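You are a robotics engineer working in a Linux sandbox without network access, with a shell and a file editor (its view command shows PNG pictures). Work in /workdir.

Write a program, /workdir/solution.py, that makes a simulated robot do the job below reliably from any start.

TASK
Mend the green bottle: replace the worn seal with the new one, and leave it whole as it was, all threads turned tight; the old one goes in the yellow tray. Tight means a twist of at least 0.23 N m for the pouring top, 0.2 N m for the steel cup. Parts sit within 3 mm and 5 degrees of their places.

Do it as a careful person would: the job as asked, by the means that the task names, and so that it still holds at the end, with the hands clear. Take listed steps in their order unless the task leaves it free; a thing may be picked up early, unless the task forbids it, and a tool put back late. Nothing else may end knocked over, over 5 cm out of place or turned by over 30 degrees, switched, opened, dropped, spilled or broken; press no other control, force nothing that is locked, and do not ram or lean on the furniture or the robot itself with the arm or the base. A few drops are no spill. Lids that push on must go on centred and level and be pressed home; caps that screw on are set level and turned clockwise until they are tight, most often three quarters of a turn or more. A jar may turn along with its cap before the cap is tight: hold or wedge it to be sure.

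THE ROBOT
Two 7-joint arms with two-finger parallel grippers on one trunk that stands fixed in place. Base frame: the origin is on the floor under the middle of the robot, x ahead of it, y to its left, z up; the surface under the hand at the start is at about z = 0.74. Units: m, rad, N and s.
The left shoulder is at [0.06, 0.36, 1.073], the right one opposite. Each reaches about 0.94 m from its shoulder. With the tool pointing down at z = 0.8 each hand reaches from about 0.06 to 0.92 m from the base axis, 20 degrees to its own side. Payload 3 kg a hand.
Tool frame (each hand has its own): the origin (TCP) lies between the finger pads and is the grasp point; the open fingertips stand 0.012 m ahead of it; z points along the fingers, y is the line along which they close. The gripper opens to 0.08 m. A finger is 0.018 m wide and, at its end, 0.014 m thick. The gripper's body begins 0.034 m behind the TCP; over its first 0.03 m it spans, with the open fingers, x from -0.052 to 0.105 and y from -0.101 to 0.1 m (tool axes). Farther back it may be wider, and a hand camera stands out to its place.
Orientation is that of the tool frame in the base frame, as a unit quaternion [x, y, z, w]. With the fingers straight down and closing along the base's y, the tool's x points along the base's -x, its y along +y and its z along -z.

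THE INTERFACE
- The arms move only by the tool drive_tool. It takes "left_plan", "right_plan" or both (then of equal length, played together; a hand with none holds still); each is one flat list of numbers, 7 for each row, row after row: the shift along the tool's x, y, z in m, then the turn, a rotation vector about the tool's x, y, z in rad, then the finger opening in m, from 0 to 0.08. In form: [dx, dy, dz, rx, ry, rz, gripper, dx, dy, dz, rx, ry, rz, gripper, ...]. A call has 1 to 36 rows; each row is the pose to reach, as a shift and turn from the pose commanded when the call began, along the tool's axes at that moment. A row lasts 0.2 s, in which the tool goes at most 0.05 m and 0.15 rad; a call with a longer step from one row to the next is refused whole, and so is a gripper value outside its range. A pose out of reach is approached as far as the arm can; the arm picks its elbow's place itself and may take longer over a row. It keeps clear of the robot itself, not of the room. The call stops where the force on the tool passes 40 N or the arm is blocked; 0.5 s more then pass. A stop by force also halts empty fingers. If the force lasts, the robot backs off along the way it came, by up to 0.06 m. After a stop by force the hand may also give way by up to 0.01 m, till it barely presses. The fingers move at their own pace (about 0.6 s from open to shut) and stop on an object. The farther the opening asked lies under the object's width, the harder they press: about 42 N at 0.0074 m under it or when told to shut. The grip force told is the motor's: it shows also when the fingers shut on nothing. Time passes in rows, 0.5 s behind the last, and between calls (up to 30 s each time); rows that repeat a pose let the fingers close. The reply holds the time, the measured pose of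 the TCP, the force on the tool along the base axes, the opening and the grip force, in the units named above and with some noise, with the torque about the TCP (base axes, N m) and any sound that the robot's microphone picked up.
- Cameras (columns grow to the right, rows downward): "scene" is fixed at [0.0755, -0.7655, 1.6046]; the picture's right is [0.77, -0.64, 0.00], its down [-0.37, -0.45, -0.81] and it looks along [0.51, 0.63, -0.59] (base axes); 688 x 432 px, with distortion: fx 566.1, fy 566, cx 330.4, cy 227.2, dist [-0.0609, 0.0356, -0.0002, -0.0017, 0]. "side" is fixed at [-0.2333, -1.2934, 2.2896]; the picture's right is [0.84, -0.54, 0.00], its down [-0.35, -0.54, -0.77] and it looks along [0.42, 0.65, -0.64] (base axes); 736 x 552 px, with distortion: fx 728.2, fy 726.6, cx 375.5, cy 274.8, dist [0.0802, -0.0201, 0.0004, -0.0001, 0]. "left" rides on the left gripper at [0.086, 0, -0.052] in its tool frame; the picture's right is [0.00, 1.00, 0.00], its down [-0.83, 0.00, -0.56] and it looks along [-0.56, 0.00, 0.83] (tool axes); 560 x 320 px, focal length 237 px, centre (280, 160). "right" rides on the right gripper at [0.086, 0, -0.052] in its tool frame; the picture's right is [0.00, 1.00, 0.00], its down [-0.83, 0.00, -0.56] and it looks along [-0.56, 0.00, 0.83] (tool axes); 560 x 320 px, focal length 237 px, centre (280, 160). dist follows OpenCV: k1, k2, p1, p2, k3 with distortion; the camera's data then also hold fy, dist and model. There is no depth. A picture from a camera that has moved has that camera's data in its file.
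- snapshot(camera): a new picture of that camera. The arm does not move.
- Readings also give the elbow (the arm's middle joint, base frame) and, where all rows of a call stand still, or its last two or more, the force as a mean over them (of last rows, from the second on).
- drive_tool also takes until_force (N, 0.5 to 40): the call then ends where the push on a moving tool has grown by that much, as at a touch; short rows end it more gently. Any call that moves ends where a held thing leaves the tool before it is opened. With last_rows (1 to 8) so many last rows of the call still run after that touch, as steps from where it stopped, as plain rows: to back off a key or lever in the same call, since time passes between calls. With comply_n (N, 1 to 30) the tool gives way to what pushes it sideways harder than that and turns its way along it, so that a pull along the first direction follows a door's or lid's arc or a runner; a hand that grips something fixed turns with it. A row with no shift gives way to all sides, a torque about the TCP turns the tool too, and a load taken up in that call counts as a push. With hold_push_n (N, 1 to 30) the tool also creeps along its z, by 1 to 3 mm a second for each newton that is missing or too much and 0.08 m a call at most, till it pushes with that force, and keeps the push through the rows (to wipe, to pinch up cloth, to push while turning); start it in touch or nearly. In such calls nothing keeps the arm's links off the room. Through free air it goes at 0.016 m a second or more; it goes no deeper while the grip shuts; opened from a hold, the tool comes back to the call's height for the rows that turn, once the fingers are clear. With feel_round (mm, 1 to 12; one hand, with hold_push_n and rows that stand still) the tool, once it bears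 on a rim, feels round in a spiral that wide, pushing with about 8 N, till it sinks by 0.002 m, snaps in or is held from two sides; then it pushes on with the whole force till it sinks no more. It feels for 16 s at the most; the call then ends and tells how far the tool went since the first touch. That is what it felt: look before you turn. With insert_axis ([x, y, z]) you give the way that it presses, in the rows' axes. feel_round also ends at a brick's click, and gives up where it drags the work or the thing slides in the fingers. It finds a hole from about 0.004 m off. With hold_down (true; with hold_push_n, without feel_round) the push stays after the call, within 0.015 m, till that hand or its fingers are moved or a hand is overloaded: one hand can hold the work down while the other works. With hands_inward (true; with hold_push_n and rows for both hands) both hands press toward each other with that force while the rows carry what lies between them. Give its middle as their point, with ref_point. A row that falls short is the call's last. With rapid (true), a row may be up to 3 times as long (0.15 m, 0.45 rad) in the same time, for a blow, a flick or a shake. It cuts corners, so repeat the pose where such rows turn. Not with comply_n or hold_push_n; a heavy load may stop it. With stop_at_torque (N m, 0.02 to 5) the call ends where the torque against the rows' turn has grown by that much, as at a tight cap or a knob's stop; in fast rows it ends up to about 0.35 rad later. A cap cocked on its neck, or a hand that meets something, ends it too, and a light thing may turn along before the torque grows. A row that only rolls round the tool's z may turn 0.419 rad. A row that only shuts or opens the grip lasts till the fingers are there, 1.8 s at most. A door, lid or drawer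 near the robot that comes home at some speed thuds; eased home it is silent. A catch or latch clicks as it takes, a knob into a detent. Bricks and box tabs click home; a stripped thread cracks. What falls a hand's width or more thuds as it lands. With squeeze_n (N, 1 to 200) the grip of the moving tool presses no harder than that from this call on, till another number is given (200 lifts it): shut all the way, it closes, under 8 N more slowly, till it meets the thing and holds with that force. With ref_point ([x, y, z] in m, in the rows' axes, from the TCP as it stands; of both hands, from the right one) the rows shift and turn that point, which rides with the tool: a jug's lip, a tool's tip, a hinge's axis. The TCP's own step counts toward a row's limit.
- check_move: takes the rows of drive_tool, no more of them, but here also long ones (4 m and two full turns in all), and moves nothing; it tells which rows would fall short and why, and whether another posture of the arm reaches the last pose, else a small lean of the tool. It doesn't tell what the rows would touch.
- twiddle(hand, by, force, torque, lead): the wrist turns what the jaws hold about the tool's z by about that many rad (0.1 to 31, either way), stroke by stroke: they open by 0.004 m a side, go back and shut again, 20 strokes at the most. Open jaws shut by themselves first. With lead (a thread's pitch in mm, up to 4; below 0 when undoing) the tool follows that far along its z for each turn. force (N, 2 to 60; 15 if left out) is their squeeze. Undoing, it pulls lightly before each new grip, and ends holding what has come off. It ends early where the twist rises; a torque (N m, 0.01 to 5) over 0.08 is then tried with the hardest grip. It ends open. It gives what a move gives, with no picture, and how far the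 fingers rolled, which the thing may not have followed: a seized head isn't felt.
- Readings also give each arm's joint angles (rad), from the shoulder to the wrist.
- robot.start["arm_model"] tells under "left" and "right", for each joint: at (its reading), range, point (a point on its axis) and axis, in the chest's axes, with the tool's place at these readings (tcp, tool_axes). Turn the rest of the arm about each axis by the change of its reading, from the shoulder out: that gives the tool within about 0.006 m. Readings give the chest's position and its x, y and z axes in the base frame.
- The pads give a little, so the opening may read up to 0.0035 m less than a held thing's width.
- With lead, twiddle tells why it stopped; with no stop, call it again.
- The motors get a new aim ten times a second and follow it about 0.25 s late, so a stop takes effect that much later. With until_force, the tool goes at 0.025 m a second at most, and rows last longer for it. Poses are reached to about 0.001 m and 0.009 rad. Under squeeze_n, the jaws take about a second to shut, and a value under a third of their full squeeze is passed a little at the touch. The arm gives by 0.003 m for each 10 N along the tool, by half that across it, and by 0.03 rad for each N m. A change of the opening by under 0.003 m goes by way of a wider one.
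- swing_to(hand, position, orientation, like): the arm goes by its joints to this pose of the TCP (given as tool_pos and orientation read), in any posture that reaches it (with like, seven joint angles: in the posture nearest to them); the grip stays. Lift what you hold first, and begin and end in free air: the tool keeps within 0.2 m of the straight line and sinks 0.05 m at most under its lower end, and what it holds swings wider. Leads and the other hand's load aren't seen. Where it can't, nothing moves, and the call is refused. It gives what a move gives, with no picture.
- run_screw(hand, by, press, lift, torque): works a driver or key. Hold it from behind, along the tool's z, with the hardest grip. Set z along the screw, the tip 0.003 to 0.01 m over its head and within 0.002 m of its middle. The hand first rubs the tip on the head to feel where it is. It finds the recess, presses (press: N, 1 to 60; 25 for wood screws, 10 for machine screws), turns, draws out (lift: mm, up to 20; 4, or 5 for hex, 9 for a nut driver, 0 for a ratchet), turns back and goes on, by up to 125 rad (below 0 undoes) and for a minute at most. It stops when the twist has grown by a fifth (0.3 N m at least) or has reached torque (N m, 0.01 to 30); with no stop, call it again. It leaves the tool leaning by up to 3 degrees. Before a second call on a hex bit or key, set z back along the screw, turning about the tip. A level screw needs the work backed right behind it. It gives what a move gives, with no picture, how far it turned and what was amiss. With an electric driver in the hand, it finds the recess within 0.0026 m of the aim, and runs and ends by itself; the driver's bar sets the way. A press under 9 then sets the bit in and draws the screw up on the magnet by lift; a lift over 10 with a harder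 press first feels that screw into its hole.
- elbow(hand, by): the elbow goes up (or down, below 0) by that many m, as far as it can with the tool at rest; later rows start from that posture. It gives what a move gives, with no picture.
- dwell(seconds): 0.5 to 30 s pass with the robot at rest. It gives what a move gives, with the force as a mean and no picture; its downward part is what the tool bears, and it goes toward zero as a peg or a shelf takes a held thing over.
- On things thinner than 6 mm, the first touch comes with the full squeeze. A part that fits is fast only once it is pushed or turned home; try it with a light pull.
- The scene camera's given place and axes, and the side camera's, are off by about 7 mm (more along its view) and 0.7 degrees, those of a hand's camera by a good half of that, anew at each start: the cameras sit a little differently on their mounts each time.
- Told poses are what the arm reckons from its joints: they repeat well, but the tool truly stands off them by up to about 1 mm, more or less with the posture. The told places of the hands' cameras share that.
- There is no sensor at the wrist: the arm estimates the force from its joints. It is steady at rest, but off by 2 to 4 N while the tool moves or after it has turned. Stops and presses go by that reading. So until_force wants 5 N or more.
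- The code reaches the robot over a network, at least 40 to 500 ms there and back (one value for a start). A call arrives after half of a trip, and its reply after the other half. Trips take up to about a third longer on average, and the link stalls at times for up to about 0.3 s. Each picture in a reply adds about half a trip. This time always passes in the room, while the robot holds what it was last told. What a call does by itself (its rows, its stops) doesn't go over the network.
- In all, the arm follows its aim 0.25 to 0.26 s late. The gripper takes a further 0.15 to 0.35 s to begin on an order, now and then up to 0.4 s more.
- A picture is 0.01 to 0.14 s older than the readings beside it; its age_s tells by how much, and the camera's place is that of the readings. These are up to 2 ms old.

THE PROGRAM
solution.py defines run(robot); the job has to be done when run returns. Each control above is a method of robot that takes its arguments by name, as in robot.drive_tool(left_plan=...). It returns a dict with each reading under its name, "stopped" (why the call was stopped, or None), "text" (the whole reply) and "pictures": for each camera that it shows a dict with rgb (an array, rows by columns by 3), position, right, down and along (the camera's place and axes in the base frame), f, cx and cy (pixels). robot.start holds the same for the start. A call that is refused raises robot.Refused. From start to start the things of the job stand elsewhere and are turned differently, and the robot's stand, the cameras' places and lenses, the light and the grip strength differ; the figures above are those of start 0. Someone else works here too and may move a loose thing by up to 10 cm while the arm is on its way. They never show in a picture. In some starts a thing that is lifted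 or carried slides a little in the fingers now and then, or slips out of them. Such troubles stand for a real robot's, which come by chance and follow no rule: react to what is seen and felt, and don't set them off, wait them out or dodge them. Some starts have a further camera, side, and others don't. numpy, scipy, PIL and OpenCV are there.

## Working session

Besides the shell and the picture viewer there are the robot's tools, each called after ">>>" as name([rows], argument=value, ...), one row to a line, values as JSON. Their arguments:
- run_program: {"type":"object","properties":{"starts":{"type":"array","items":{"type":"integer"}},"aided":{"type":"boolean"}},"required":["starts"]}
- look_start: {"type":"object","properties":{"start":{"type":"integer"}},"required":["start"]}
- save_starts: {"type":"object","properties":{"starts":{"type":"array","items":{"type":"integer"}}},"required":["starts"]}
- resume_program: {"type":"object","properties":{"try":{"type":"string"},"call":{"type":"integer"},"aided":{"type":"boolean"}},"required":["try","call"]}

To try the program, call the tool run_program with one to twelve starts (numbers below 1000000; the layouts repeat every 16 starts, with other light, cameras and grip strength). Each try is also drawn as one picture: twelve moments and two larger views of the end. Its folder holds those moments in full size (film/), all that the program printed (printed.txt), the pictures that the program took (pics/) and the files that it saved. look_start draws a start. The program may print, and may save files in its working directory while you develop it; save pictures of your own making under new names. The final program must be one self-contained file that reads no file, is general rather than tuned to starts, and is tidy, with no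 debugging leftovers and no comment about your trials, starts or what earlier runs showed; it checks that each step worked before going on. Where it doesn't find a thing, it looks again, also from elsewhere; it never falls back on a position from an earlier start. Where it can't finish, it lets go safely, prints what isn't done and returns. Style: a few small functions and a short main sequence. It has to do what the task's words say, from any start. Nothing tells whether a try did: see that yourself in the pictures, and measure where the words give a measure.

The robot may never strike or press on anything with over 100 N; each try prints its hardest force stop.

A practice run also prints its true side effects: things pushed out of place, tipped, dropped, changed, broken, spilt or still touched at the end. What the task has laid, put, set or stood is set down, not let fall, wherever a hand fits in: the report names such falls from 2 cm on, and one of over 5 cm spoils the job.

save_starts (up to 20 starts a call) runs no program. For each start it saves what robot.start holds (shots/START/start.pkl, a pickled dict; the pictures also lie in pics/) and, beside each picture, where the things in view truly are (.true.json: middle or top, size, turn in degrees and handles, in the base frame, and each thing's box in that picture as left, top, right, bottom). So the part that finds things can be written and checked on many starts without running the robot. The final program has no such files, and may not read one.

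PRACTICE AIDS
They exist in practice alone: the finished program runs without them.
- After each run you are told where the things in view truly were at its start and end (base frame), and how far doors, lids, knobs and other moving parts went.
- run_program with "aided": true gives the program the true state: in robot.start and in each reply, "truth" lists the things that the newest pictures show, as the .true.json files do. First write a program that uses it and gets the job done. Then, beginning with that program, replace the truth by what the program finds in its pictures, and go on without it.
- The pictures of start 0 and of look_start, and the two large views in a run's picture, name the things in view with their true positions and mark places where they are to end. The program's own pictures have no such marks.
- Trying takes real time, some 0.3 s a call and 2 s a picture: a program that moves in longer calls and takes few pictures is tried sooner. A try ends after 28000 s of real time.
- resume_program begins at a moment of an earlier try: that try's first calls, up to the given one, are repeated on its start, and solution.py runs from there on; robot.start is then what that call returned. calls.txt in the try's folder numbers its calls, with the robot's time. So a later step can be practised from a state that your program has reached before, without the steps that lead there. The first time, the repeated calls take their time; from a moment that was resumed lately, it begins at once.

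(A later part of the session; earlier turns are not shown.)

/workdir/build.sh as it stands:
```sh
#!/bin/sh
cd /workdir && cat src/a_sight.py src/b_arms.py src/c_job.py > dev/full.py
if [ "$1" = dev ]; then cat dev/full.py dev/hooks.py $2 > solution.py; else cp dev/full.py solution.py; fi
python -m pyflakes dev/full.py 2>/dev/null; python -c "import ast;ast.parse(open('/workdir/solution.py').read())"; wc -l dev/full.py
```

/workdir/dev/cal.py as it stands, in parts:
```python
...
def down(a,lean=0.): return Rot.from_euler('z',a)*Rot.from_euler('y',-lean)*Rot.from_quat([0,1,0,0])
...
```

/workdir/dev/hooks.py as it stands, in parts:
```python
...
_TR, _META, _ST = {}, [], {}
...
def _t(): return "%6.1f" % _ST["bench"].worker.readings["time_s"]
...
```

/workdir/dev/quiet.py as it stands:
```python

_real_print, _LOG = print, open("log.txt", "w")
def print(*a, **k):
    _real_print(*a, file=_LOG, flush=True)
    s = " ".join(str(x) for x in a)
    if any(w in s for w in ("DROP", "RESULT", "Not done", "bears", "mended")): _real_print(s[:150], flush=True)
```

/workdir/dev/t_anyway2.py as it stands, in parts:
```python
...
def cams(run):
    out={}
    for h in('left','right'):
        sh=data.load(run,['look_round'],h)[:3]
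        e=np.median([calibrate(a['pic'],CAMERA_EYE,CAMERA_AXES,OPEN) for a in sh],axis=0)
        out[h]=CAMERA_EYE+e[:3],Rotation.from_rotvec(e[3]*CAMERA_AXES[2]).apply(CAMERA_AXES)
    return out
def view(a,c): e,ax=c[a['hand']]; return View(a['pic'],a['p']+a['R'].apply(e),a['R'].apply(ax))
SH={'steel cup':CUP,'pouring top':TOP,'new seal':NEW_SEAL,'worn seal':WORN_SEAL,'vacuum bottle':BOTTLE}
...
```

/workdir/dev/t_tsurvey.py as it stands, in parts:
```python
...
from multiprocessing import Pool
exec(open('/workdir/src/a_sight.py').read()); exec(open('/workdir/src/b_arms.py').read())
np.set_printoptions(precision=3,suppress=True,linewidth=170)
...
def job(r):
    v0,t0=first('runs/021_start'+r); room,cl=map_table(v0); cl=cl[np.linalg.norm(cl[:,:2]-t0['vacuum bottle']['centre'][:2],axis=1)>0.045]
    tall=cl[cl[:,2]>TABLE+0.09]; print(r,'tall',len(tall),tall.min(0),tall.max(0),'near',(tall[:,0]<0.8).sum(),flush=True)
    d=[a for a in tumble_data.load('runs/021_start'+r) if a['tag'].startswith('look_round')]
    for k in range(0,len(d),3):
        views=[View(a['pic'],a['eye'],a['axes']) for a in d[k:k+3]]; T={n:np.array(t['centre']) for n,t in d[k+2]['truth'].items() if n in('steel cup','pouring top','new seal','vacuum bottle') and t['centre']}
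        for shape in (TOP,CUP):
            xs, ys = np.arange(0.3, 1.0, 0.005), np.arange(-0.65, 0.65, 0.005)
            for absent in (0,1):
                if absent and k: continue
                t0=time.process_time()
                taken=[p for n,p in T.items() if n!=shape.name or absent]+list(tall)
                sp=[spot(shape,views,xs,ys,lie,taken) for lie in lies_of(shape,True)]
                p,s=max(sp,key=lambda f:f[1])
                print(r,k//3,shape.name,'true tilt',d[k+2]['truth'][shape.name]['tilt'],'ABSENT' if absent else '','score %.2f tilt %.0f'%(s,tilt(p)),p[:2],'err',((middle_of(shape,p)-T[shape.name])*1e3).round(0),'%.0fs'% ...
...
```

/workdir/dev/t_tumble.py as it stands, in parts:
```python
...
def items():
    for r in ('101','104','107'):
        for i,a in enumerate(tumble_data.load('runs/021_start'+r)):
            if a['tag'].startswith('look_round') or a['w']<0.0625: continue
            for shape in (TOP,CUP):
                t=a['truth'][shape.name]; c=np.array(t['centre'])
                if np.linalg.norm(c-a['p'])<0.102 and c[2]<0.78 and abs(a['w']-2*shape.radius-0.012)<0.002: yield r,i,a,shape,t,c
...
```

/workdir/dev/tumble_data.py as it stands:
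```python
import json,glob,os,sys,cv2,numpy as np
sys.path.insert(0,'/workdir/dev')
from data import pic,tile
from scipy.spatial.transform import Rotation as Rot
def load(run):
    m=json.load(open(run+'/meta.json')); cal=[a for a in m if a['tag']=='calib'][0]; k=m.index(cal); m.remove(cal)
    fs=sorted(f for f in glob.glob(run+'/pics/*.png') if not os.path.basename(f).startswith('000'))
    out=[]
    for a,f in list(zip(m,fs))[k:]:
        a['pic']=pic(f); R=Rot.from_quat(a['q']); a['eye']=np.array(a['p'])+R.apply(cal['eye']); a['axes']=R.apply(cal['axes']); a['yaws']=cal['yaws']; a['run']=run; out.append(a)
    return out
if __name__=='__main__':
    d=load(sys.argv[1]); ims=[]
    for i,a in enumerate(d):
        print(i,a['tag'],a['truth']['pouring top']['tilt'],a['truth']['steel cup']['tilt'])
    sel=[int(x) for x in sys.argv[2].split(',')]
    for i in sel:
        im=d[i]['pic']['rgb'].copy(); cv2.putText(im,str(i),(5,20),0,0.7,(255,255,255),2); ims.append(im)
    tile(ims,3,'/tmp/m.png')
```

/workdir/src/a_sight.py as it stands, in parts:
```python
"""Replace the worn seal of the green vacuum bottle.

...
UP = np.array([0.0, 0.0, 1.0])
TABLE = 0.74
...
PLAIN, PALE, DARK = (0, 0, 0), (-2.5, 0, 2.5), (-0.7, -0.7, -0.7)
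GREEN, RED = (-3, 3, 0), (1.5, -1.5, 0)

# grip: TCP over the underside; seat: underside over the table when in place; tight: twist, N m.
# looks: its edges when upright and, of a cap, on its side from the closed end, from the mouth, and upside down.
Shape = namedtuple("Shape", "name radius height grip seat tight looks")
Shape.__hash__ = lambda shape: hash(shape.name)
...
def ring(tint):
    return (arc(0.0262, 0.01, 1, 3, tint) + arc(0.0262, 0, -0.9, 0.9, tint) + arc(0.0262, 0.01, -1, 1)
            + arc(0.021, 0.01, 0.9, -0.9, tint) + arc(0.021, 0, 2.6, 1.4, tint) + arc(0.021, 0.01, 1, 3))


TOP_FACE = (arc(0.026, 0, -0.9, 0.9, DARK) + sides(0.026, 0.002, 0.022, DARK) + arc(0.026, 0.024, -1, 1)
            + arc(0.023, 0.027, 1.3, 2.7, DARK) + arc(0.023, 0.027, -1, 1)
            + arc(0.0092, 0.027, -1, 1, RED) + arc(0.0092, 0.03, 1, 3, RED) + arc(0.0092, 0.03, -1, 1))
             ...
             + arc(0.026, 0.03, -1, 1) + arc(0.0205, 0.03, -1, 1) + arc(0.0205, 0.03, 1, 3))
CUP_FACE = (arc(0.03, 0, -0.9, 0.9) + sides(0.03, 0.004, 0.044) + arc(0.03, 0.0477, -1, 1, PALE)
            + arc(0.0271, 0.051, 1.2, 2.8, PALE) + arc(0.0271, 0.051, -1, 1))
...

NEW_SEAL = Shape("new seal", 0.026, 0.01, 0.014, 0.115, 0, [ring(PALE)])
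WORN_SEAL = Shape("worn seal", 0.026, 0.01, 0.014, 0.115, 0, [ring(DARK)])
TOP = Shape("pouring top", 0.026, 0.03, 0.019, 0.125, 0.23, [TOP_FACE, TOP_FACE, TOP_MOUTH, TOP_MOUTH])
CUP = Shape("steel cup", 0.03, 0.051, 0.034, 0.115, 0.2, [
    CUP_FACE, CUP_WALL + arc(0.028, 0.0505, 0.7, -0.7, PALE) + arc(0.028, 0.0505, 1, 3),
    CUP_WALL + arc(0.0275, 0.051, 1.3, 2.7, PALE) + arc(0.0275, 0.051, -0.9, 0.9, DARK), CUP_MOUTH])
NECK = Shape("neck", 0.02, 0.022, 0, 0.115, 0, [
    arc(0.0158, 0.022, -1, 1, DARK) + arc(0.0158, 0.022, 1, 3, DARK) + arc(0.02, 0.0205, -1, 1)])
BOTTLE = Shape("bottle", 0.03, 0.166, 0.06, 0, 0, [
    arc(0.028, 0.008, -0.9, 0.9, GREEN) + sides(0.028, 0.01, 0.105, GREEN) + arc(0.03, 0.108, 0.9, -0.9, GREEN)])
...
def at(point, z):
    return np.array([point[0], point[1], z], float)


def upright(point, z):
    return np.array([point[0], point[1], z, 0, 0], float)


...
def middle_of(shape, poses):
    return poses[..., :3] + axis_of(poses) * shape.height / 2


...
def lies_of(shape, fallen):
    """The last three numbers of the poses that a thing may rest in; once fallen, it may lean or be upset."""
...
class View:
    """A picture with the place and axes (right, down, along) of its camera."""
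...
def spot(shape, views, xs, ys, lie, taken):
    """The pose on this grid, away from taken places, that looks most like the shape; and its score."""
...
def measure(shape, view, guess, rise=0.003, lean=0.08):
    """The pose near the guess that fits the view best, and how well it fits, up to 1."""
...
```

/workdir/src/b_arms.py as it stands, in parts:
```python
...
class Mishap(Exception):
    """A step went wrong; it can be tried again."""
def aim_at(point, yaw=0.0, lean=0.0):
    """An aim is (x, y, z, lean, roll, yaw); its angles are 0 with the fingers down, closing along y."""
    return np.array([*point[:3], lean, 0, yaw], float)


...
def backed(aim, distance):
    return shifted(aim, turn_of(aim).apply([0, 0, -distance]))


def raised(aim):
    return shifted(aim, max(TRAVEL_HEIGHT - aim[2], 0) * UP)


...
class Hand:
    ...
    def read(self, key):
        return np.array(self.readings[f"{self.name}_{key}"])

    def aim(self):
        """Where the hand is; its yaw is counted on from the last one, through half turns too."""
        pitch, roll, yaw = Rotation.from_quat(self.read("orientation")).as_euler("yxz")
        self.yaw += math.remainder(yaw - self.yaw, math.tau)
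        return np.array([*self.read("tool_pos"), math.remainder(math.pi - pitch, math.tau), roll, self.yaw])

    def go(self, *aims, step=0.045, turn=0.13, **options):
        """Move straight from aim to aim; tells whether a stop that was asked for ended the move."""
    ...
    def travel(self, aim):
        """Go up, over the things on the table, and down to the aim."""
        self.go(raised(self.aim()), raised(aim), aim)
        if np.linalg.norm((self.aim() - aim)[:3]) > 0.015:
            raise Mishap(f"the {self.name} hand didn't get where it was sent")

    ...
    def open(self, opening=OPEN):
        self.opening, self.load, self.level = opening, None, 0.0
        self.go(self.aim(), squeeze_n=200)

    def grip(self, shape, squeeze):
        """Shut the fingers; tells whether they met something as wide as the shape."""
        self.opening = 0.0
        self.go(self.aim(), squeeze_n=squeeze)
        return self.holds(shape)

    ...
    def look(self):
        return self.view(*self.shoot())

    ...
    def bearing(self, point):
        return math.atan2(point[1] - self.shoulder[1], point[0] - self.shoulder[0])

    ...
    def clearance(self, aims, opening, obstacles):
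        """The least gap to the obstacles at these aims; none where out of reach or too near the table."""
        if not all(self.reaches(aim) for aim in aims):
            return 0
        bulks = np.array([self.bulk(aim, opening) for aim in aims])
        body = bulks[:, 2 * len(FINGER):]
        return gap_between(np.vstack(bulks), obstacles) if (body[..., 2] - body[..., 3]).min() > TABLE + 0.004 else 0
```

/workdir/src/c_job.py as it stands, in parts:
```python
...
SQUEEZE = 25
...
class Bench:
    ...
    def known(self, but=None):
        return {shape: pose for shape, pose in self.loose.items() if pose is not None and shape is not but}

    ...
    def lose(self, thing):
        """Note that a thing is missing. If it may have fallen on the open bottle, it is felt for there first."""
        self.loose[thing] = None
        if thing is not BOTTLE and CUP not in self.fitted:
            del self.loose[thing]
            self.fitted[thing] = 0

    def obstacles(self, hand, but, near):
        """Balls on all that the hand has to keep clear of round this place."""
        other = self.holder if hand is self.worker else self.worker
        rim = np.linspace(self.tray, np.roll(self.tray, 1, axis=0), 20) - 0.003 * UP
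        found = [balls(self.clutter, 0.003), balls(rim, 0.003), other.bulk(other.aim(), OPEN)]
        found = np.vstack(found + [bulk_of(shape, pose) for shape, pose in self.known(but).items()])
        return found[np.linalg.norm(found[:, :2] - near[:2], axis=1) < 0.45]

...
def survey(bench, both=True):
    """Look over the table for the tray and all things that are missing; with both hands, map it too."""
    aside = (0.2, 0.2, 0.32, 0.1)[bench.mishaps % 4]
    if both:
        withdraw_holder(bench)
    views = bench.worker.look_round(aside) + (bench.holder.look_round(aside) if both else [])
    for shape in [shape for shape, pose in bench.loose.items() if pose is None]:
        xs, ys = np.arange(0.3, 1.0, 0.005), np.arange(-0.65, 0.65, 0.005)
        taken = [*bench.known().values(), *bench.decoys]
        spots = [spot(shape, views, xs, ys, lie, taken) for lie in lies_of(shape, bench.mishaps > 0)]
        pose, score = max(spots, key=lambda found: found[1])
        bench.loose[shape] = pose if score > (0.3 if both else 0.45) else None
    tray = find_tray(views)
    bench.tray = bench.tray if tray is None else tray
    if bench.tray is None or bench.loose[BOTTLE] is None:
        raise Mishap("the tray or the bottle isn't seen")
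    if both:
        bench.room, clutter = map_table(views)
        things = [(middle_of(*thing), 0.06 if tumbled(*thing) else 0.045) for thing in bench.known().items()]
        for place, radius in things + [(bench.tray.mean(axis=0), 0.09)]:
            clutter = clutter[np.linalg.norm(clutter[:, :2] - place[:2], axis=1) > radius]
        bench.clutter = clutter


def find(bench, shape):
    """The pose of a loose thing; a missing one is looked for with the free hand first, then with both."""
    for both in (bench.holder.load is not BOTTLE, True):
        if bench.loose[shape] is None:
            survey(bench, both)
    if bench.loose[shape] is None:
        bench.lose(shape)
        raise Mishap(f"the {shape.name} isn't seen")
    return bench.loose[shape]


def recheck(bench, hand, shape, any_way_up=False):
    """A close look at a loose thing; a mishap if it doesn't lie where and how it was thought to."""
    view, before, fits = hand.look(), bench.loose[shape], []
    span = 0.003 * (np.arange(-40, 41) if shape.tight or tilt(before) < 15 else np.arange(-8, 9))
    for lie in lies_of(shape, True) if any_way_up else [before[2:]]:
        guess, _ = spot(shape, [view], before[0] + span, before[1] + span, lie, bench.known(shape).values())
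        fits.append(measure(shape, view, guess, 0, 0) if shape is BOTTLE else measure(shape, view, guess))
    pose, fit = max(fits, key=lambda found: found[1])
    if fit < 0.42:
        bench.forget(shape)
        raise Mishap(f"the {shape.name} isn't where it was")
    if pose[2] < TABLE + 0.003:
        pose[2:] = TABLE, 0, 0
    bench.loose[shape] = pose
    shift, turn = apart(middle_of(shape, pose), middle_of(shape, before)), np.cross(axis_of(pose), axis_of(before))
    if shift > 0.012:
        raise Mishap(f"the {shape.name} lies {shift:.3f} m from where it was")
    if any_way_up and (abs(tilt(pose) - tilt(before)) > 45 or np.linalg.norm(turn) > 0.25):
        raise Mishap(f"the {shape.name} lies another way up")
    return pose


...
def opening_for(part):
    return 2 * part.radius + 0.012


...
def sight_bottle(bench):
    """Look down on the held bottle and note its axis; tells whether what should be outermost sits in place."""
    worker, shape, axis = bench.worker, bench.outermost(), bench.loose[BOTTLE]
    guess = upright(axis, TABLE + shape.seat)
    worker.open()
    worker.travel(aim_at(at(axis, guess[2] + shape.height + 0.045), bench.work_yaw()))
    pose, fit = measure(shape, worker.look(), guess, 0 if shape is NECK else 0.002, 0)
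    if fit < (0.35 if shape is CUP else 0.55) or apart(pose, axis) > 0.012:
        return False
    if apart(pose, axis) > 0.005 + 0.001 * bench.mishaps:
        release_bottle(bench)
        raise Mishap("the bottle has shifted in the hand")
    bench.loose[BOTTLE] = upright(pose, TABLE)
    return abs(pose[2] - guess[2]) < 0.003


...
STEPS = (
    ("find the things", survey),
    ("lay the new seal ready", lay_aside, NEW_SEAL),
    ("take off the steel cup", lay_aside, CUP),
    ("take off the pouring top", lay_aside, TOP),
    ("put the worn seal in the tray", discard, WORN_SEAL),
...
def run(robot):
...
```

View /tmp/m.png

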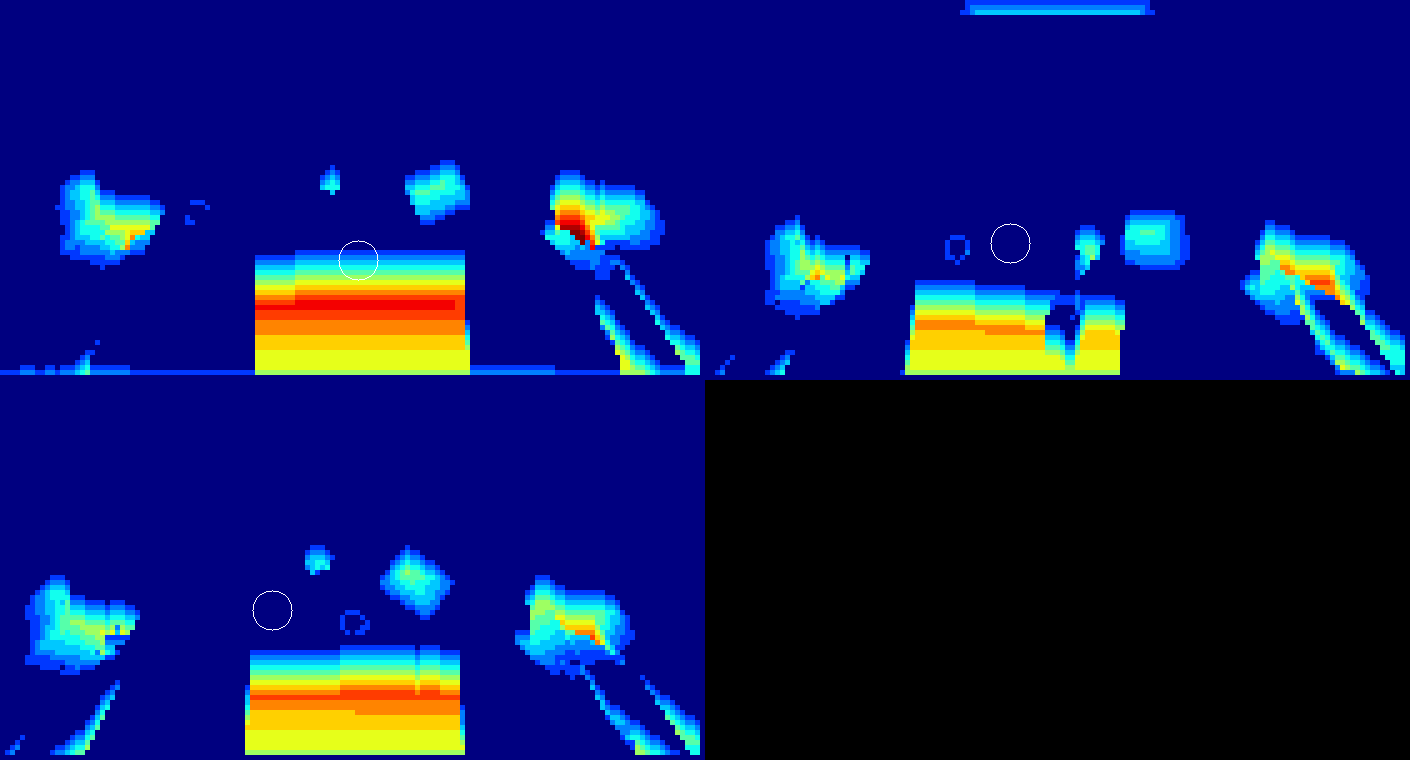

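```bash
cd /workdir; python - <<'EOF'
p='src/a_sight.py'; s=open(p).read()
a=s.index('TOP_FACE = ('); b=s.index('CUP_FACE = (')
s=s[:a]+s[a:b].replace('DARK','BLACK')+s[b:]
s=s.replace('GREEN, RED = (-3, 3, 0), (1.5, -1.5, 0)','GREEN, RED, BLACK = (-3, 3, 0), (1.5, -1.5, 0), (0.6, -2.9, 1.5)')
open(p,'w').write(s)
EOF
sed -i 's/+list(tall)//; s/for shape in (TOP,CUP)/for shape in (TOP,)/' dev/t_tsurvey.py
OMP_NUM_THREADS=1 timeout 570 python dev/t_tsurvey.py | sort;  sed -i 's/for shape in (TOP,CUP)/for shape in (TOP,)/' dev/t_tumble.py; (OMP_NUM_THREADS=1 python dev/t_tumble.py | cut -c1-120 > /tmp/tt.txt &  OMP_NUM_THREADS=1 python dev/t_anyway2.py | grep pouring; wait); cat /tmp/tt.txt
```

```text
101 0 pouring top true tilt 180  score 0.41 tilt 180 [0.56  0.295] err [-4.  0.  0.] 18s
101 0 pouring top true tilt 180 ABSENT score 0.33 tilt 90 [0.645 0.415] err [ 89. 133.  11.] 18s
101 1 pouring top true tilt 90  score 0.65 tilt 90 [0.565 0.315] err [-1.  0.  0.] 19s
101 2 pouring top true tilt 0  score 0.58 tilt 0 [0.555 0.3  ] err [-2.  0.  0.] 18s
101 tall 949 [ 0.7   -0.48   0.835] [1.03 0.55 0.94] near 139
104 0 pouring top true tilt 90  score 0.48 tilt 90 [0.545 0.265] err [-2.  1.  0.] 20s
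104 0 pouring top true tilt 90 ABSENT score 0.35 tilt 90 [ 0.785 -0.09 ] err [ 251. -346.    0.] 18s
104 tall 498 [ 0.8   -0.49   0.835] [1.03 0.58 0.88] near 0
107 0 pouring top true tilt 90  score 0.48 tilt 90 [0.415 0.005] err [ 2. -1.  0.] 18s
107 0 pouring top true tilt 90 ABSENT score 0.30 tilt 90 [0.695 0.365] err [282. 359.   0.] 18s
107 1 pouring top true tilt 180  score 0.43 tilt 90 [0.425 0.035] err [-5.  3. 11.] 18s
107 2 pouring top true tilt 90  score 0.51 tilt 90 [0.43  0.035] err [-0. -1.  0.] 19s
107 tall 686 [ 0.77  -0.5    0.835] [1.03 0.5  0.88] near 19
35 pouring top 0 up 0.35 side 0.45 down 0.43 err [ -16. -136.   11.] 6.8s
33 pouring top 0 up 0.28 side 0.44 down 0.31 err [ -65. -115.   11.] 7.0s
38 pouring top 0 up 0.30 side 0.44 down 0.28 err [113. -70.  11.] 6.4s
34 pouring top 0 up 0.30 side 0.45 down 0.30 err [  10. -124.   11.] 6.3s
39 pouring top 0 up 0.18 side 0.46 down 0.33 err [ -21. -134.   11.] 6.7s
41 pouring top 0 up 0.30 side 0.44 down 0.27 err [  84. -106.   11.] 6.5s
42 pouring top 0 up 0.30 side 0.48 down 0.30 err [109. -66.  11.] 7.3s
40 pouring top 0 up 0.28 side 0.45 down 0.31 err [ -57. -118.   11.] 6.7s
43 pouring top 0 up 0.30 side 0.41 down 0.42 err [-113.   57.    0.] 7.0s
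45 pouring top 0 up 0.32 side 0.47 down 0.33 err [ -23. -129.   11.] 6.7s
44 pouring top 0 up 0.28 side 0.44 down 0.30 err [-77. -98.  11.] 6.0s
46 pouring top 0 up 0.28 side 0.44 down 0.28 err [-80. -99.  11.] 5.5s
101  0 pouri 0 OK  fit [0.835 0.319 0.431] margin 0.40 err [ 1.  1. -1.] tilt 0 dir 0 look 0 7.2s
101  2 pouri 2 OK  fit [0.381 0.298 0.449] margin 0.07 err [-1. -0.  0.] tilt 180 dir 0 look 3 9.6s
101  9 pouri 2 OK  fit [0.499 0.365 0.644] margin 0.15 err [-0. -1.  0.] tilt 180 dir 0 look 3 9.2s
101 10 pouri 2 OK  fit [0.451 0.352 0.535] margin 0.08 err [-0.  0.  0.] tilt 180 dir 0 look 3 9.1s
101 11 pouri 2 OK  fit [0.46  0.351 0.506] margin 0.05 err [-0. -0.  0.] tilt 180 dir 0 look 3 7.5s
101 12 pouri 2 OK  fit [0.446 0.353 0.5  ] margin 0.05 err [-1.  0.  0.] tilt 180 dir 0 look 3 10.6s
101 17 pouri 2 OK  fit [0.519 0.367 0.674] margin 0.16 err [-0. -1.  0.] tilt 180 dir 0 look 3 10.3s
101 19 pouri 1 OK  fit [0.342 0.728 0.377] margin 0.35 err [0. 0. 0.] tilt 90 dir 178 look 2 9.7s
101 26 pouri 1 OK  fit [0.373 0.765 0.411] margin 0.35 err [ 0. -1.  0.] tilt 90 dir 177 look 1 8.7s
101 27 pouri 1 OK  fit [0.48  0.761 0.472] margin 0.28 err [1. 2. 0.] tilt 90 dir 178 look 2 8.4s
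101 28 pouri 1 OK  fit [0.44  0.774 0.416] margin 0.33 err [ 0. -1.  0.] tilt 90 dir 177 look 1 11.1s
101 29 pouri 1 OK  fit [0.329 0.672 0.353] margin 0.32 err [-0.  0.  0.] tilt 90 dir 177 look 1 11.3s
101 34 pouri 1 OK  fit [0.418 0.731 0.425] margin 0.31 err [-0. -1.  0.] tilt 90 dir 178 look 1 9.4s
101 36 pouri 0 OK  fit [0.684 0.308 0.378] margin 0.31 err [ 0. -0.  2.] tilt 1 dir 0 look 0 6.6s
101 43 pouri 0 OK  fit [0.738 0.328 0.372] margin 0.37 err [ 0.  0. -0.] tilt 1 dir 0 look 0 7.9s
101 44 pouri 0 OK  fit [0.739 0.34  0.389] margin 0.35 err [0. 0. 0.] tilt 1 dir 0 look 0 7.4s
101 45 pouri 0 OK  fit [0.809 0.34  0.431] margin 0.38 err [-0.  0. -1.] tilt 0 dir 0 look 0 4.6s
101 46 pouri 0 OK  fit [0.72  0.312 0.411] margin 0.31 err [ 0.  0. -1.] tilt 1 dir 0 look 0 4.3s
101 51 pouri 0 OK  fit [0.831 0.311 0.427] margin 0.40 err [ 0.  1. -1.] tilt 0 dir 0 look 0 6.1s
101 53 pouri 1 OK  fit [0.346 0.69  0.329] margin 0.34 err [-0.  0.  0.] tilt 90 dir 0 look 1 5.9s
104  0 pouri 0 OK  fit [0.842 0.338 0.439] margin 0.40 err [-1. -1. -1.] tilt 1 dir 0 look 0 5.6s
104  2 pouri 1 OK  fit [0.363 0.771 0.354] margin 0.41 err [-0.  0.  0.] tilt 90 dir -0 look 1 6.2s
104  9 pouri 1 OK  fit [0.435 0.746 0.433] margin 0.31 err [-1.  0.  0.] tilt 90 dir -0 look 2 6.1s
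104 10 pouri 1 OK  fit [0.42  0.683 0.441] margin 0.24 err [-1.  0.  0.] tilt 90 dir 0 look 2 5.4s
104 11 pouri 1 OK  fit [0.301 0.662 0.339] margin 0.32 err [-1. -0.  0.] tilt 90 dir 0 look 2 4.8s
104 12 pouri 1 OK  fit [0.485 0.754 0.423] margin 0.27 err [-1.  0.  0.] tilt 90 dir -0 look 2 5.8s
104 17 pouri 1 OK  fit [0.494 0.726 0.525] margin 0.20 err [-2.  1.  0.] tilt 90 dir -0 look 2 5.6s
104 19 pouri 2 OK  fit [0.368 0.336 0.506] margin 0.14 err [-0. -1.  0.] tilt 180 dir 0 look 3 5.6s
107  0 pouri 0 OK  fit [0.802 0.356 0.422] margin 0.38 err [ 0.  1. -1.] tilt 1 dir 0 look 0 5.8s
107  2 pouri 1 OK  fit [0.356 0.688 0.375] margin 0.31 err [-1. -0.  0.] tilt 90 dir -4 look 1 5.6s
107  9 pouri 1 OK  fit [0.41  0.708 0.401] margin 0.30 err [-1. -1.  0.] tilt 90 dir -3 look 2 5.9s
107 10 pouri 1 OK  fit [0.42  0.657 0.386] margin 0.24 err [-1. -1.  0.] tilt 90 dir -4 look 2 4.8s
107 11 pouri 1 OK  fit [0.223 0.568 0.231] margin 0.34 err [-1.  0.  0.] tilt 90 dir -3 look 2 6.0s
107 12 pouri 1 OK  fit [0.453 0.75  0.434] margin 0.30 err [ 0. -0.  0.] tilt 90 dir -3 look 1 5.9s
107 17 pouri 1 OK  fit [0.411 0.663 0.536] margin 0.13 err [-2. -1.  0.] tilt 90 dir -2 look 2 4.4s
107 19 pouri 2 OK  fit [0.391 0.343 0.439] margin 0.05 err [-0. -0.  0.] tilt 180 dir 0 look 3 4.7s
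107 26 pouri 2 OK  fit [0.488 0.395 0.629] margin 0.14 err [-0. -1.  0.] tilt 180 dir 0 look 3 5.2s
107 27 pouri 2 OK  fit [0.521 0.372 0.577] margin 0.06 err [-0. -0.  0.] tilt 180 dir 0 look 3 4.8s
107 28 pouri 2 OK  fit [0.489 0.395 0.645] margin 0.16 err [-0.  1.  0.] tilt 180 dir 0 look 3 4.7s
107 29 pouri 2 OK  fit [0.405 0.328 0.496] margin 0.09 err [0. 0. 0.] tilt 180 dir 0 look 3 5.6s
107 34 pouri 2 OK  fit [0.519 0.385 0.63 ] margin 0.11 err [-0. -1.  0.] tilt 180 dir 0 look 3 6.5s
107 36 pouri 1 OK  fit [0.389 0.707 0.376] margin 0.32 err [-0. -0.  0.] tilt 90 dir 181 look 2 5.6s
107 43 pouri 1 OK  fit [0.445 0.751 0.407] margin 0.31 err [-1. -1.  0.] tilt 90 dir 180 look 1 5.4s
107 44 pouri 1 OK  fit [0.37  0.638 0.404] margin 0.23 err [-1. -0.  0.] tilt 90 dir 181 look 1 6.4s
107 45 pouri 1 OK  fit [0.249 0.588 0.274] margin 0.31 err [-1.  0.  0.] tilt 90 dir 180 look 1 5.9s
107 46 pouri 1 OK  fit [0.409 0.686 0.408] margin 0.28 err [1. 0. 0.] tilt 90 dir 180 look 2 5.6s
107 51 pouri 1 OK  fit [0.395 0.716 0.451] margin 0.26 err [-1. -2.  0.] tilt 90 dir 180 look 1 5.7s
107 53 pouri 0 OK  fit [0.629 0.285 0.351] margin 0.28 err [-1. -0.  1.] tilt 1 dir 0 look 0 7.4s
```

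```bash
cd /workdir; cat > dev/t_tint.py <<'EOF'
import sys,time,glob,json,os; sys.path.insert(0,'/workdir/dev')
import tumble_data, data, numpy as np
from multiprocessing import Pool
src=open('/workdir/src/a_sight.py').read()
def job(tint):
    G={}; exec(src.replace('(0.6, -2.9, 1.5)',str(tint)),G); globals().update(G); true=[];false=[];close={0:[],1:[],2:[]};cf=[];mar=[]
    for r in ('101','107','104'):
        D=tumble_data.load('runs/021_start'+r); d=[a for a in D if a['tag'].startswith('look_round')]
        for k in range(0,len(d),3):
            views=[View(a['pic'],a['eye'],a['axes']) for a in d[k:k+3]]; T={n:np.array(t['centre']) for n,t in d[k+2]['truth'].items() if n in('steel cup','pouring top','new seal','vacuum bottle') and t['centre']}
            c=T['pouring top']; sp=0.005*np.arange(-8,9)
            true.append(max(spot(TOP,views,c[0]+sp,c[1]+sp,lie,[])[1] for lie in lies_of(TOP,True)))
            if k==0: false.append(max(spot(TOP,views,np.arange(0.55, 0.95, 0.005), np.arange(-0.35, 0.55, 0.005),lie,list(T.values()))[1] for lie in lies_of(TOP,True)))
        for i,a in enumerate(D):
            t=a['truth']['pouring top']; c=np.array(t['centre']); k=round(t['tilt']/90)
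            if a['tag'].startswith('look_round') or abs(a['w']-0.064)>0.002 or np.linalg.norm(c-a['p'])>0.102 or c[2]>0.78 or i in(2,19,36,53) or (k!=2 and i%3): continue
            v=View(a['pic'],a['eye'],a['axes']); sp=0.003*np.arange(-8,9)
            f=[measure(TOP,v,spot(TOP,[v],c[0]+sp,c[1]+sp,lie,[])[0])[1] for lie in lies_of(TOP,True)]; f=[f[0],max(f[1:-1]),f[-1]]
            close[k].append(f[k]); mar.append(f[k]-max(x for j,x in enumerate(f) if j!=k))
    print(tint,'\n survey true',np.round(true,2),'false',np.round(false,2),'\n close',{k:np.round(np.percentile(v,[0,50]),2) for k,v in close.items()},'margins',np.round(sorted(mar)[:5],2),flush=True)
if __name__=='__main__':
    with Pool(2) as P: P.map(job,[(0.1,-2.9,1.2),(0.7,-4.3,2.0),(-0.1,-1.8,0.4),(1.0,-3.5,0.5)],1)
EOF
OMP_NUM_THREADS=1 timeout 575 python dev/t_tint.py
```

```text
(0.1, -2.9, 1.2) 
 survey true [0.68 0.92 0.78 0.73 0.65 0.72 0.79] false [0.49 0.43 0.57] 
 close {0: array([0.9 , 0.92]), 1: array([0.68, 0.88]), 2: array([0.62, 0.76])} margins [0.11 0.12 0.12 0.13 0.14]
(0.7, -4.3, 2.0) 
 survey true [0.72 0.93 0.81 0.76 0.7  0.74 0.83] false [0.51 0.51 0.58] 
 close {0: array([0.9 , 0.92]), 1: array([0.69, 0.88]), 2: array([0.64, 0.77])} margins [0.12 0.13 0.14 0.15 0.15]
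(1.0, -3.5, 0.5) 
 survey true [0.63 0.95 0.79 0.76 0.62 0.72 0.81] false [0.55 0.55 0.58] 
 close {0: array([0.9 , 0.92]), 1: array([0.7 , 0.87]), 2: array([0.59, 0.74])} margins [0.08 0.09 0.1  0.1  0.12]
(-0.1, -1.8, 0.4) 
 survey true [0.58 0.87 0.72 0.66 0.57 0.66 0.69] false [0.51 0.39 0.53] 
 close {0: array([0.88, 0.9 ]), 1: array([0.65, 0.86]), 2: array([0.56, 0.71])} margins [0.07 0.08 0.09 0.09 0.1 ]
```

```bash
cd /workdir; sed -i 's/(0.6, -2.9, 1.5)/(0.7, -4.3, 2)/' src/a_sight.py; cat > dev/t_sb.py <<'EOF'
import sys; sys.path.insert(0,'/workdir/dev')
from t_anyway import *
def job(run):
    c=cams(run)
    for a in data.load(run,['sight_bottle']):
        T={n:np.array(t['centre']) for n,t in a['truth'].items() if n in SH and t['centre']}
        if abs(a['p'][2]-(TABLE+TOP.seat+TOP.height+0.045))>0.002: continue
        g=upright(a['p'],TABLE+TOP.seat); p,f=measure(TOP,view(a,c),g,0.002,0)
        print(run[-2:],a['tag'][:40],'fit %.2f'%f,((middle_of(TOP,p)-T['pouring top'])*1e3).round(1),flush=True)
if __name__=='__main__':
    with Pool(2) as P: P.map(job,sorted(glob.glob('/workdir/runs/016_*')))
EOF
OMP_NUM_THREADS=1 python dev/t_sb.py; OMP_NUM_THREADS=1 python dev/t_anyway2.py | grep pouring
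```

```text
35 sight_bottle/take_off/take/lay_aside/<mo fit 0.82 [-0.7 -0.3 -0.3]
33 sight_bottle/take_off/take/lay_aside/<mo fit 0.80 [0.2 0.6 0.3]
33 sight_bottle/put_on/<module>/_run_code/_ fit 0.90 [-0.   0.3 -0.3]
35 sight_bottle/put_on/<module>/_run_code/_ fit 0.91 [-0.1 -0.2 -0.5]
35 sight_bottle/put_on/<module>/_run_code/_ fit 0.91 [ 0.1  0.1 -0.2]
33 sight_bottle/put_on/<module>/_run_code/_ fit 0.91 [ 0.3  0.5 -0. ]
38 sight_bottle/take_off/take/lay_aside/<mo fit 0.74 [-0.4 -0.5 -0.1]
34 sight_bottle/take_off/take/lay_aside/<mo fit 0.80 [-0.6 -0.6 -0.6]
38 sight_bottle/put_on/<module>/_run_code/_ fit 0.86 [-0.1 -0.9 -0.2]
34 sight_bottle/put_on/<module>/_run_code/_ fit 0.90 [-0.9 -1.5 -0.9]
38 sight_bottle/put_on/<module>/_run_code/_ fit 0.85 [-0.2 -1.1 -0.1]
34 sight_bottle/put_on/<module>/_run_code/_ fit 0.91 [-0.7 -1.3 -0.9]
39 sight_bottle/take_off/take/lay_aside/<mo fit 0.81 [0.1 0.1 0.5]
41 sight_bottle/take_off/take/lay_aside/<mo fit 0.85 [0.4 0.3 0.1]
39 sight_bottle/put_on/<module>/_run_code/_ fit 0.92 [-0.1 -0.1  0.5]
41 sight_bottle/put_on/<module>/_run_code/_ fit 0.92 [-0.1 -0.3  0.1]
39 sight_bottle/put_on/<module>/_run_code/_ fit 0.92 [-0.3 -0.1  0.4]
41 sight_bottle/put_on/<module>/_run_code/_ fit 0.92 [ 0.1 -0.2  0.3]
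39 sight_bottle/put_on/<module>/_run_code/_ fit 0.91 [0.1 0.  0.6]
39 sight_bottle/put_on/<module>/_run_code/_ fit 0.91 [-0.2 -0.3  0.4]
42 sight_bottle/take_off/take/lay_aside/<mo fit 0.74 [-0.8  3.3  2.6]
42 sight_bottle/put_on/<module>/_run_code/_ fit 0.85 [-0.4 -0.3  0.4]
40 sight_bottle/take_off/take/lay_aside/<mo fit 0.80 [0.1 0.4 0.5]
42 sight_bottle/put_on/<module>/_run_code/_ fit 0.85 [-0.1 -0.3  0.4]
40 sight_bottle/put_on/<module>/_run_code/_ fit 0.87 [0.  0.5 0.7]
42 sight_bottle/put_on/<module>/_run_code/_ fit 0.85 [-0.2 -0.4  0.2]
40 sight_bottle/put_on/<module>/_run_code/_ fit 0.88 [-0.1  0.7  0.7]
43 sight_bottle/take_off/take/lay_aside/<mo fit 0.76 [-1.  -0.6 -0.8]
45 sight_bottle/take_off/take/lay_aside/<mo fit 0.78 [0.5 0.4 0.4]
43 sight_bottle/put_on/<module>/_run_code/_ fit 0.85 [-0.5 -0.3 -0.8]
45 sight_bottle/put_on/<module>/_run_code/_ fit 0.88 [0.4 0.1 0.4]
43 sight_bottle/put_on/<module>/_run_code/_ fit 0.85 [-0.5 -0.3 -1.1]
45 sight_bottle/put_on/<module>/_run_code/_ fit 0.88 [0.1 0.1 0.2]
44 sight_bottle/take_off/take/lay_aside/<mo fit 0.81 [ 0.2 -0.   0.1]
46 sight_bottle/take_off/take/lay_aside/<mo fit 0.81 [0.8 1.2 0.3]
44 sight_bottle/put_on/<module>/_run_code/_ fit 0.90 [0.  0.2 0.2]
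46 sight_bottle/put_on/<module>/_run_code/_ fit 0.90 [1.1 0.7 0.1]
44 sight_bottle/put_on/<module>/_run_code/_ fit 0.90 [0.  0.2 0.1]
46 sight_bottle/put_on/<module>/_run_code/_ fit 0.90 [1.1 0.8 0.4]
35 pouring top 0 up 0.36 side 0.54 down 0.49 err [ 98. -42.  11.] 3.5s
33 pouring top 0 up 0.41 side 0.53 down 0.40 err [ 95. -74.  11.] 3.6s
34 pouring top 0 up 0.35 side 0.51 down 0.35 err [  10. -124.   11.] 3.6s
38 pouring top 0 up 0.35 side 0.51 down 0.35 err [ -41. -121.   11.] 3.8s
39 pouring top 0 up 0.19 side 0.52 down 0.39 err [ -21. -134.   11.] 3.6s
41 pouring top 0 up 0.36 side 0.51 down 0.37 err [  84. -106.   11.] 3.7s
42 pouring top 0 up 0.35 side 0.52 down 0.35 err [109. -66.  11.] 3.6s
40 pouring top 0 up 0.34 side 0.52 down 0.37 err [ -58. -118.   11.] 3.8s
43 pouring top 0 up 0.30 side 0.49 down 0.42 err [  67. -108.   11.] 3.7s
45 pouring top 0 up 0.37 side 0.52 down 0.39 err [ -23. -129.   11.] 3.7s
44 pouring top 0 up 0.35 side 0.50 down 0.37 err [-77. -98.  11.] 3.7s
46 pouring top 0 up 0.33 side 0.50 down 0.32 err [-80. -99.  11.] 3.9s
```

```bash
cd /workdir; cat > dev/t_sb.py <<'EOF'
import sys; sys.path.insert(0,'/workdir/dev')
from t_anyway import *
OLD=TOP._replace(looks=[[e[:5]+((DARK if e[5]==BLACK else e[5]),) for e in TOP_FACE]]*4)
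def job(run):
    c=cams(run)
    for a in data.load(run,['sight_bottle/take_off']):
        T={n:np.array(t['centre']) for n,t in a['truth'].items() if n in SH and t['centre']}
        if abs(a['p'][2]-(TABLE+TOP.seat+TOP.height+0.045))>0.002: continue
        g=upright(a['p'],TABLE+TOP.seat); v=view(a,c)
        for sh in (TOP,OLD):
            r=[measure(sh,v,g,0.002,0) for _ in range(12)]
            print(run[-2:],sh is TOP,np.array([np.linalg.norm(middle_of(TOP,p)-T['pouring top'])*1e3 for p,f in r]).round(1),np.array([f for p,f in r]).round(2)[:12],a['pic']['path'][-22:],flush=True)
if __name__=='__main__':
    with Pool(2) as P: P.map(job,sorted(glob.glob('/workdir/runs/016_*')))
EOF
OMP_NUM_THREADS=1 python dev/t_sb.py | sort
```

```text
33 False [0.7 0.7 0.7 0.7 0.7 0.7 0.7 0.7 0.7 0.7 0.7 0.7] [0.81 0.81 0.81 0.81 0.81 0.81 0.81 0.81 0.81 0.81 0.81 0.81] rt33/pics/127_left.png
33 True [0.7 0.7 0.7 0.7 0.7 0.7 0.7 0.7 0.7 0.7 0.7 0.7] [0.8 0.8 0.8 0.8 0.8 0.8 0.8 0.8 0.8 0.8 0.8 0.8] rt33/pics/127_left.png
34 False [1.1 1.1 1.1 1.1 1.1 1.1 1.1 1.1 1.1 1.1 1.1 1.1] [0.81 0.81 0.81 0.81 0.81 0.81 0.81 0.81 0.81 0.81 0.81 0.81] rt34/pics/130_left.png
34 True [1.1 1.1 1.1 1.1 1.1 1.1 1.1 1.1 1.1 1.1 1.1 1.1] [0.8 0.8 0.8 0.8 0.8 0.8 0.8 0.8 0.8 0.8 0.8 0.8] rt34/pics/130_left.png
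35 False [0.8 0.8 0.8 0.8 0.8 0.8 0.8 0.8 0.8 0.8 0.8 0.8] [0.81 0.81 0.81 0.81 0.81 0.81 0.81 0.81 0.81 0.81 0.81 0.81] rt35/pics/127_left.png
35 True [0.8 0.8 0.8 0.8 0.8 0.8 0.8 0.8 0.8 0.8 0.8 0.8] [0.82 0.82 0.82 0.82 0.82 0.82 0.82 0.82 0.82 0.82 0.82 0.82] rt35/pics/127_left.png
38 False [0.6 0.6 0.6 0.6 0.6 0.6 0.6 0.6 0.6 0.6 0.6 0.6] [0.76 0.76 0.76 0.76 0.76 0.76 0.76 0.76 0.76 0.76 0.76 0.76] rt38/pics/130_left.png
38 True [0.6 0.6 0.6 0.6 0.6 0.6 0.6 0.6 0.6 0.6 0.6 0.6] [0.74 0.74 0.74 0.74 0.74 0.74 0.74 0.74 0.74 0.74 0.74 0.74] rt38/pics/130_left.png
39 False [0.5 0.5 0.5 0.5 0.5 0.5 0.5 0.5 0.5 0.5 0.5 0.5] [0.81 0.81 0.81 0.81 0.8  0.81 0.81 0.81 0.81 0.81 0.81 0.81] rt39/pics/127_left.png
39 True [0.5 0.5 0.5 0.5 0.5 0.5 0.5 0.5 0.5 0.5 0.5 0.5] [0.81 0.81 0.81 0.81 0.81 0.81 0.81 0.81 0.81 0.81 0.81 0.81] rt39/pics/127_left.png
40 False [0.6 0.6 0.5 0.6 0.5 0.6 0.5 0.6 0.6 0.5 0.5 0.5] [0.8 0.8 0.8 0.8 0.8 0.8 0.8 0.8 0.8 0.8 0.8 0.8] rt40/pics/173_left.png
40 True [0.5 0.6 0.5 0.5 0.6 0.5 0.6 0.6 0.5 0.5 0.6 0.5] [0.8 0.8 0.8 0.8 0.8 0.8 0.8 0.8 0.8 0.8 0.8 0.8] rt40/pics/173_left.png
41 False [0.5 0.5 0.5 0.5 0.5 0.5 0.5 0.5 0.5 0.5 0.5 0.5] [0.85 0.85 0.85 0.85 0.85 0.85 0.85 0.85 0.85 0.85 0.85 0.85] rt41/pics/129_left.png
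41 True [0.5 0.5 0.5 0.5 0.5 0.5 0.5 0.5 0.5 0.5 0.5 0.5] [0.85 0.85 0.85 0.85 0.85 0.85 0.85 0.85 0.85 0.85 0.85 0.85] rt41/pics/129_left.png
42 False [4.3 4.3 4.3 4.3 4.3 4.2 4.3 4.3 4.3 4.3 4.3 4.3] [0.77 0.77 0.77 0.77 0.77 0.77 0.77 0.77 0.77 0.77 0.77 0.77] rt42/pics/135_left.png
42 True [4.2 4.3 4.2 4.2 4.3 4.3 4.2 4.3 4.2 4.3 4.3 4.3] [0.74 0.74 0.74 0.74 0.74 0.74 0.74 0.74 0.74 0.74 0.74 0.74] rt42/pics/135_left.png
43 False [1.4 1.4 1.4 1.4 1.4 1.4 1.4 1.4 1.4 1.4 1.4 1.4] [0.77 0.77 0.77 0.77 0.77 0.77 0.77 0.77 0.77 0.77 0.77 0.77] rt43/pics/130_left.png
43 True [1.4 1.4 1.4 1.4 1.4 1.4 1.4 1.4 1.4 1.4 1.4 1.4] [0.76 0.76 0.76 0.76 0.76 0.76 0.76 0.76 0.76 0.76 0.76 0.76] rt43/pics/130_left.png
44 False [0.2 0.2 0.2 0.2 0.2 0.2 0.2 0.2 0.2 0.2 0.2 0.3] [0.81 0.81 0.81 0.81 0.81 0.81 0.81 0.81 0.81 0.81 0.81 0.81] rt44/pics/127_left.png
44 True [0.2 0.2 0.2 0.2 0.2 0.2 0.3 0.2 0.2 0.2 0.2 0.2] [0.81 0.81 0.81 0.81 0.81 0.81 0.81 0.81 0.81 0.81 0.81 0.81] rt44/pics/127_left.png
45 False [0.8 0.8 0.8 0.8 0.8 0.8 0.8 0.8 0.8 0.8 0.8 0.8] [0.8 0.8 0.8 0.8 0.8 0.8 0.8 0.8 0.8 0.8 0.8 0.8] rt45/pics/131_left.png
45 True [0.8 0.8 0.8 0.8 0.8 0.8 0.8 0.8 0.8 0.8 0.8 0.8] [0.78 0.78 0.78 0.78 0.78 0.78 0.78 0.78 0.78 0.78 0.78 0.78] rt45/pics/131_left.png
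46 False [1.4 1.4 1.4 1.4 1.4 1.4 1.4 1.4 1.4 1.4 1.4 1.4] [0.81 0.81 0.81 0.81 0.81 0.81 0.81 0.81 0.81 0.81 0.81 0.81] rt46/pics/129_left.png
46 True [1.4 1.4 1.4 1.4 1.4 1.4 1.4 1.4 1.4 1.4 1.4 1.4] [0.81 0.81 0.81 0.81 0.81 0.81 0.81 0.81 0.81 0.81 0.81 0.81] rt46/pics/129_left.png
```

```bash
cd /workdir; python - <<'EOF'
p='src/a_sight.py'; s=open(p).read()
def rep(a,b):
    global s
    assert s.count(a)==1,(s.count(a),a); s=s.replace(a,b)
rep('''# grip: TCP over the underside; seat: underside over the table when in place; tight: twist, N m.
# looks: its edges when upright and, of a cap, on its side from the closed end, from the mouth, and upside down.
Shape = namedtuple("Shape", "name radius height grip seat tight looks")''','''# grip: TCP over the underside; seat: underside over the table when in place; tight: twist, N m;
# sure: the least fit that counts as a sighting;
# looks: its edges when upright and, of a cap, on its side from the closed end, from the mouth, and upside down.
Shape = namedtuple("Shape", "name radius height grip seat tight sure looks")''')
rep('0.115, 0, [ring(PALE)]','0.115, 0, 0.42, [ring(PALE)]')
rep('0.115, 0, [ring(DARK)]','0.115, 0, 0.42, [ring(DARK)]')
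rep('0.125, 0.23, [','0.125, 0.23, 0.57, [')
rep('0.115, 0.2, [','0.115, 0.2, 0.35, [')
rep('0, 0.115, 0, [','0, 0.115, 0, 0.55, [')
rep('0.06, 0, 0, [','0.06, 0, 0, 0.42, [')
open(p,'w').write(s)
p='src/c_job.py'; s=open(p).read()
rep('pose if score > (0.3 if both else 0.45) else None','pose if score > max(shape.sure, 0.45) - 0.15 * both else None')
rep('''    if both:
        bench.room, clutter''','''    if both and (bench.clutter is None or len(bench.known()) == len(bench.loose)):
        bench.room, clutter''')
rep('''        bench.lose(shape)
        raise Mishap(f"the {shape.name} isn't seen")''','''        bench.decoys = []
        bench.lose(shape)
        raise Mishap(f"the {shape.name} isn't seen")''')
rep('if fit < 0.42:','if fit < shape.sure:')
rep('if fit < (0.35 if shape is CUP else 0.55) or','if fit < shape.sure or')
open(p,'w').write(s)
EOF
cat > dev/e_tumble2.py <<'EOF'

# ---- before each cap is put on, upset it (using the truth) and make the program think it was lost
import random as _rnd
def _mid(cap): return np.array(_TR[cap.name]["centre"])
def quarter(bench, cap, yaw):
    w = bench.worker
    def pivot(c, lean): return backed(aim_at(c, yaw, lean), 0.006)
    w.open(opening_for(cap)); c = _mid(cap)
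    w.travel(backed(pivot(c, 0.45), 0.07)); w.look(); c = _mid(cap)
    w.go(pivot(c, 0.45), step=0.01, until_force=10)
    ok = w.grip(cap, SQUEEZE)
    w.go(pivot(c + 0.04 * UP, 0.45), pivot(c + 0.04 * UP, -1.01))
    w.go(pivot(at(c, TABLE + 0.038), -1.01), step=0.01)
    w.go(pivot(at(c, TABLE + 0.012), -1.01), step=0.002, until_force=7)
    z = w.aim()[2]; w.open(opening_for(cap)); w.go(backed(w.aim(), 0.07), step=0.02); w.look()
    print(_t(), "RESULT", cap.name, ok, "yaw %.0f" % math.degrees(yaw), c, "->", _TR[cap.name]["centre"], _TR[cap.name]["tilt"], _TR[cap.name]["yaw"])
    w.go(raised(w.aim()))
def upset(bench, cap):
    if bench.mishaps: return
    w = bench.worker; rng = _ST.setdefault("rng", _rnd.Random(str(w.robot.start["pictures"]["left"]["rgb"][5, :9])))
    c = _mid(cap); obst = bench.obstacles(w, cap, c); best = []
    for swing in np.radians(np.arange(-30, 121, 10)):
        yaw = w.bearing(c) - swing
        aims = [backed(aim_at(at(c, TABLE + 0.024), yaw, l), b) for l in (0.45, -1.01) for b in (0.006, 0.05)]
        best.append((min(w.clearance(aims, 0.07, obst), 0.015) + 0.003 * rng.random(), yaw))
    for k in range(rng.choice([1, 2, 2, 3])): quarter(bench, cap, max(best)[1])
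    bench.loose[cap] = None
_S = list(STEPS); _S.insert(7, ("upset", upset, CUP)); _S.insert(6, ("upset", upset, TOP)); STEPS = tuple(_S)
EOF
./build.sh dev "dev/quiet.py dev/e_tumble2.py"
```

```text
1090 dev/full.py
```

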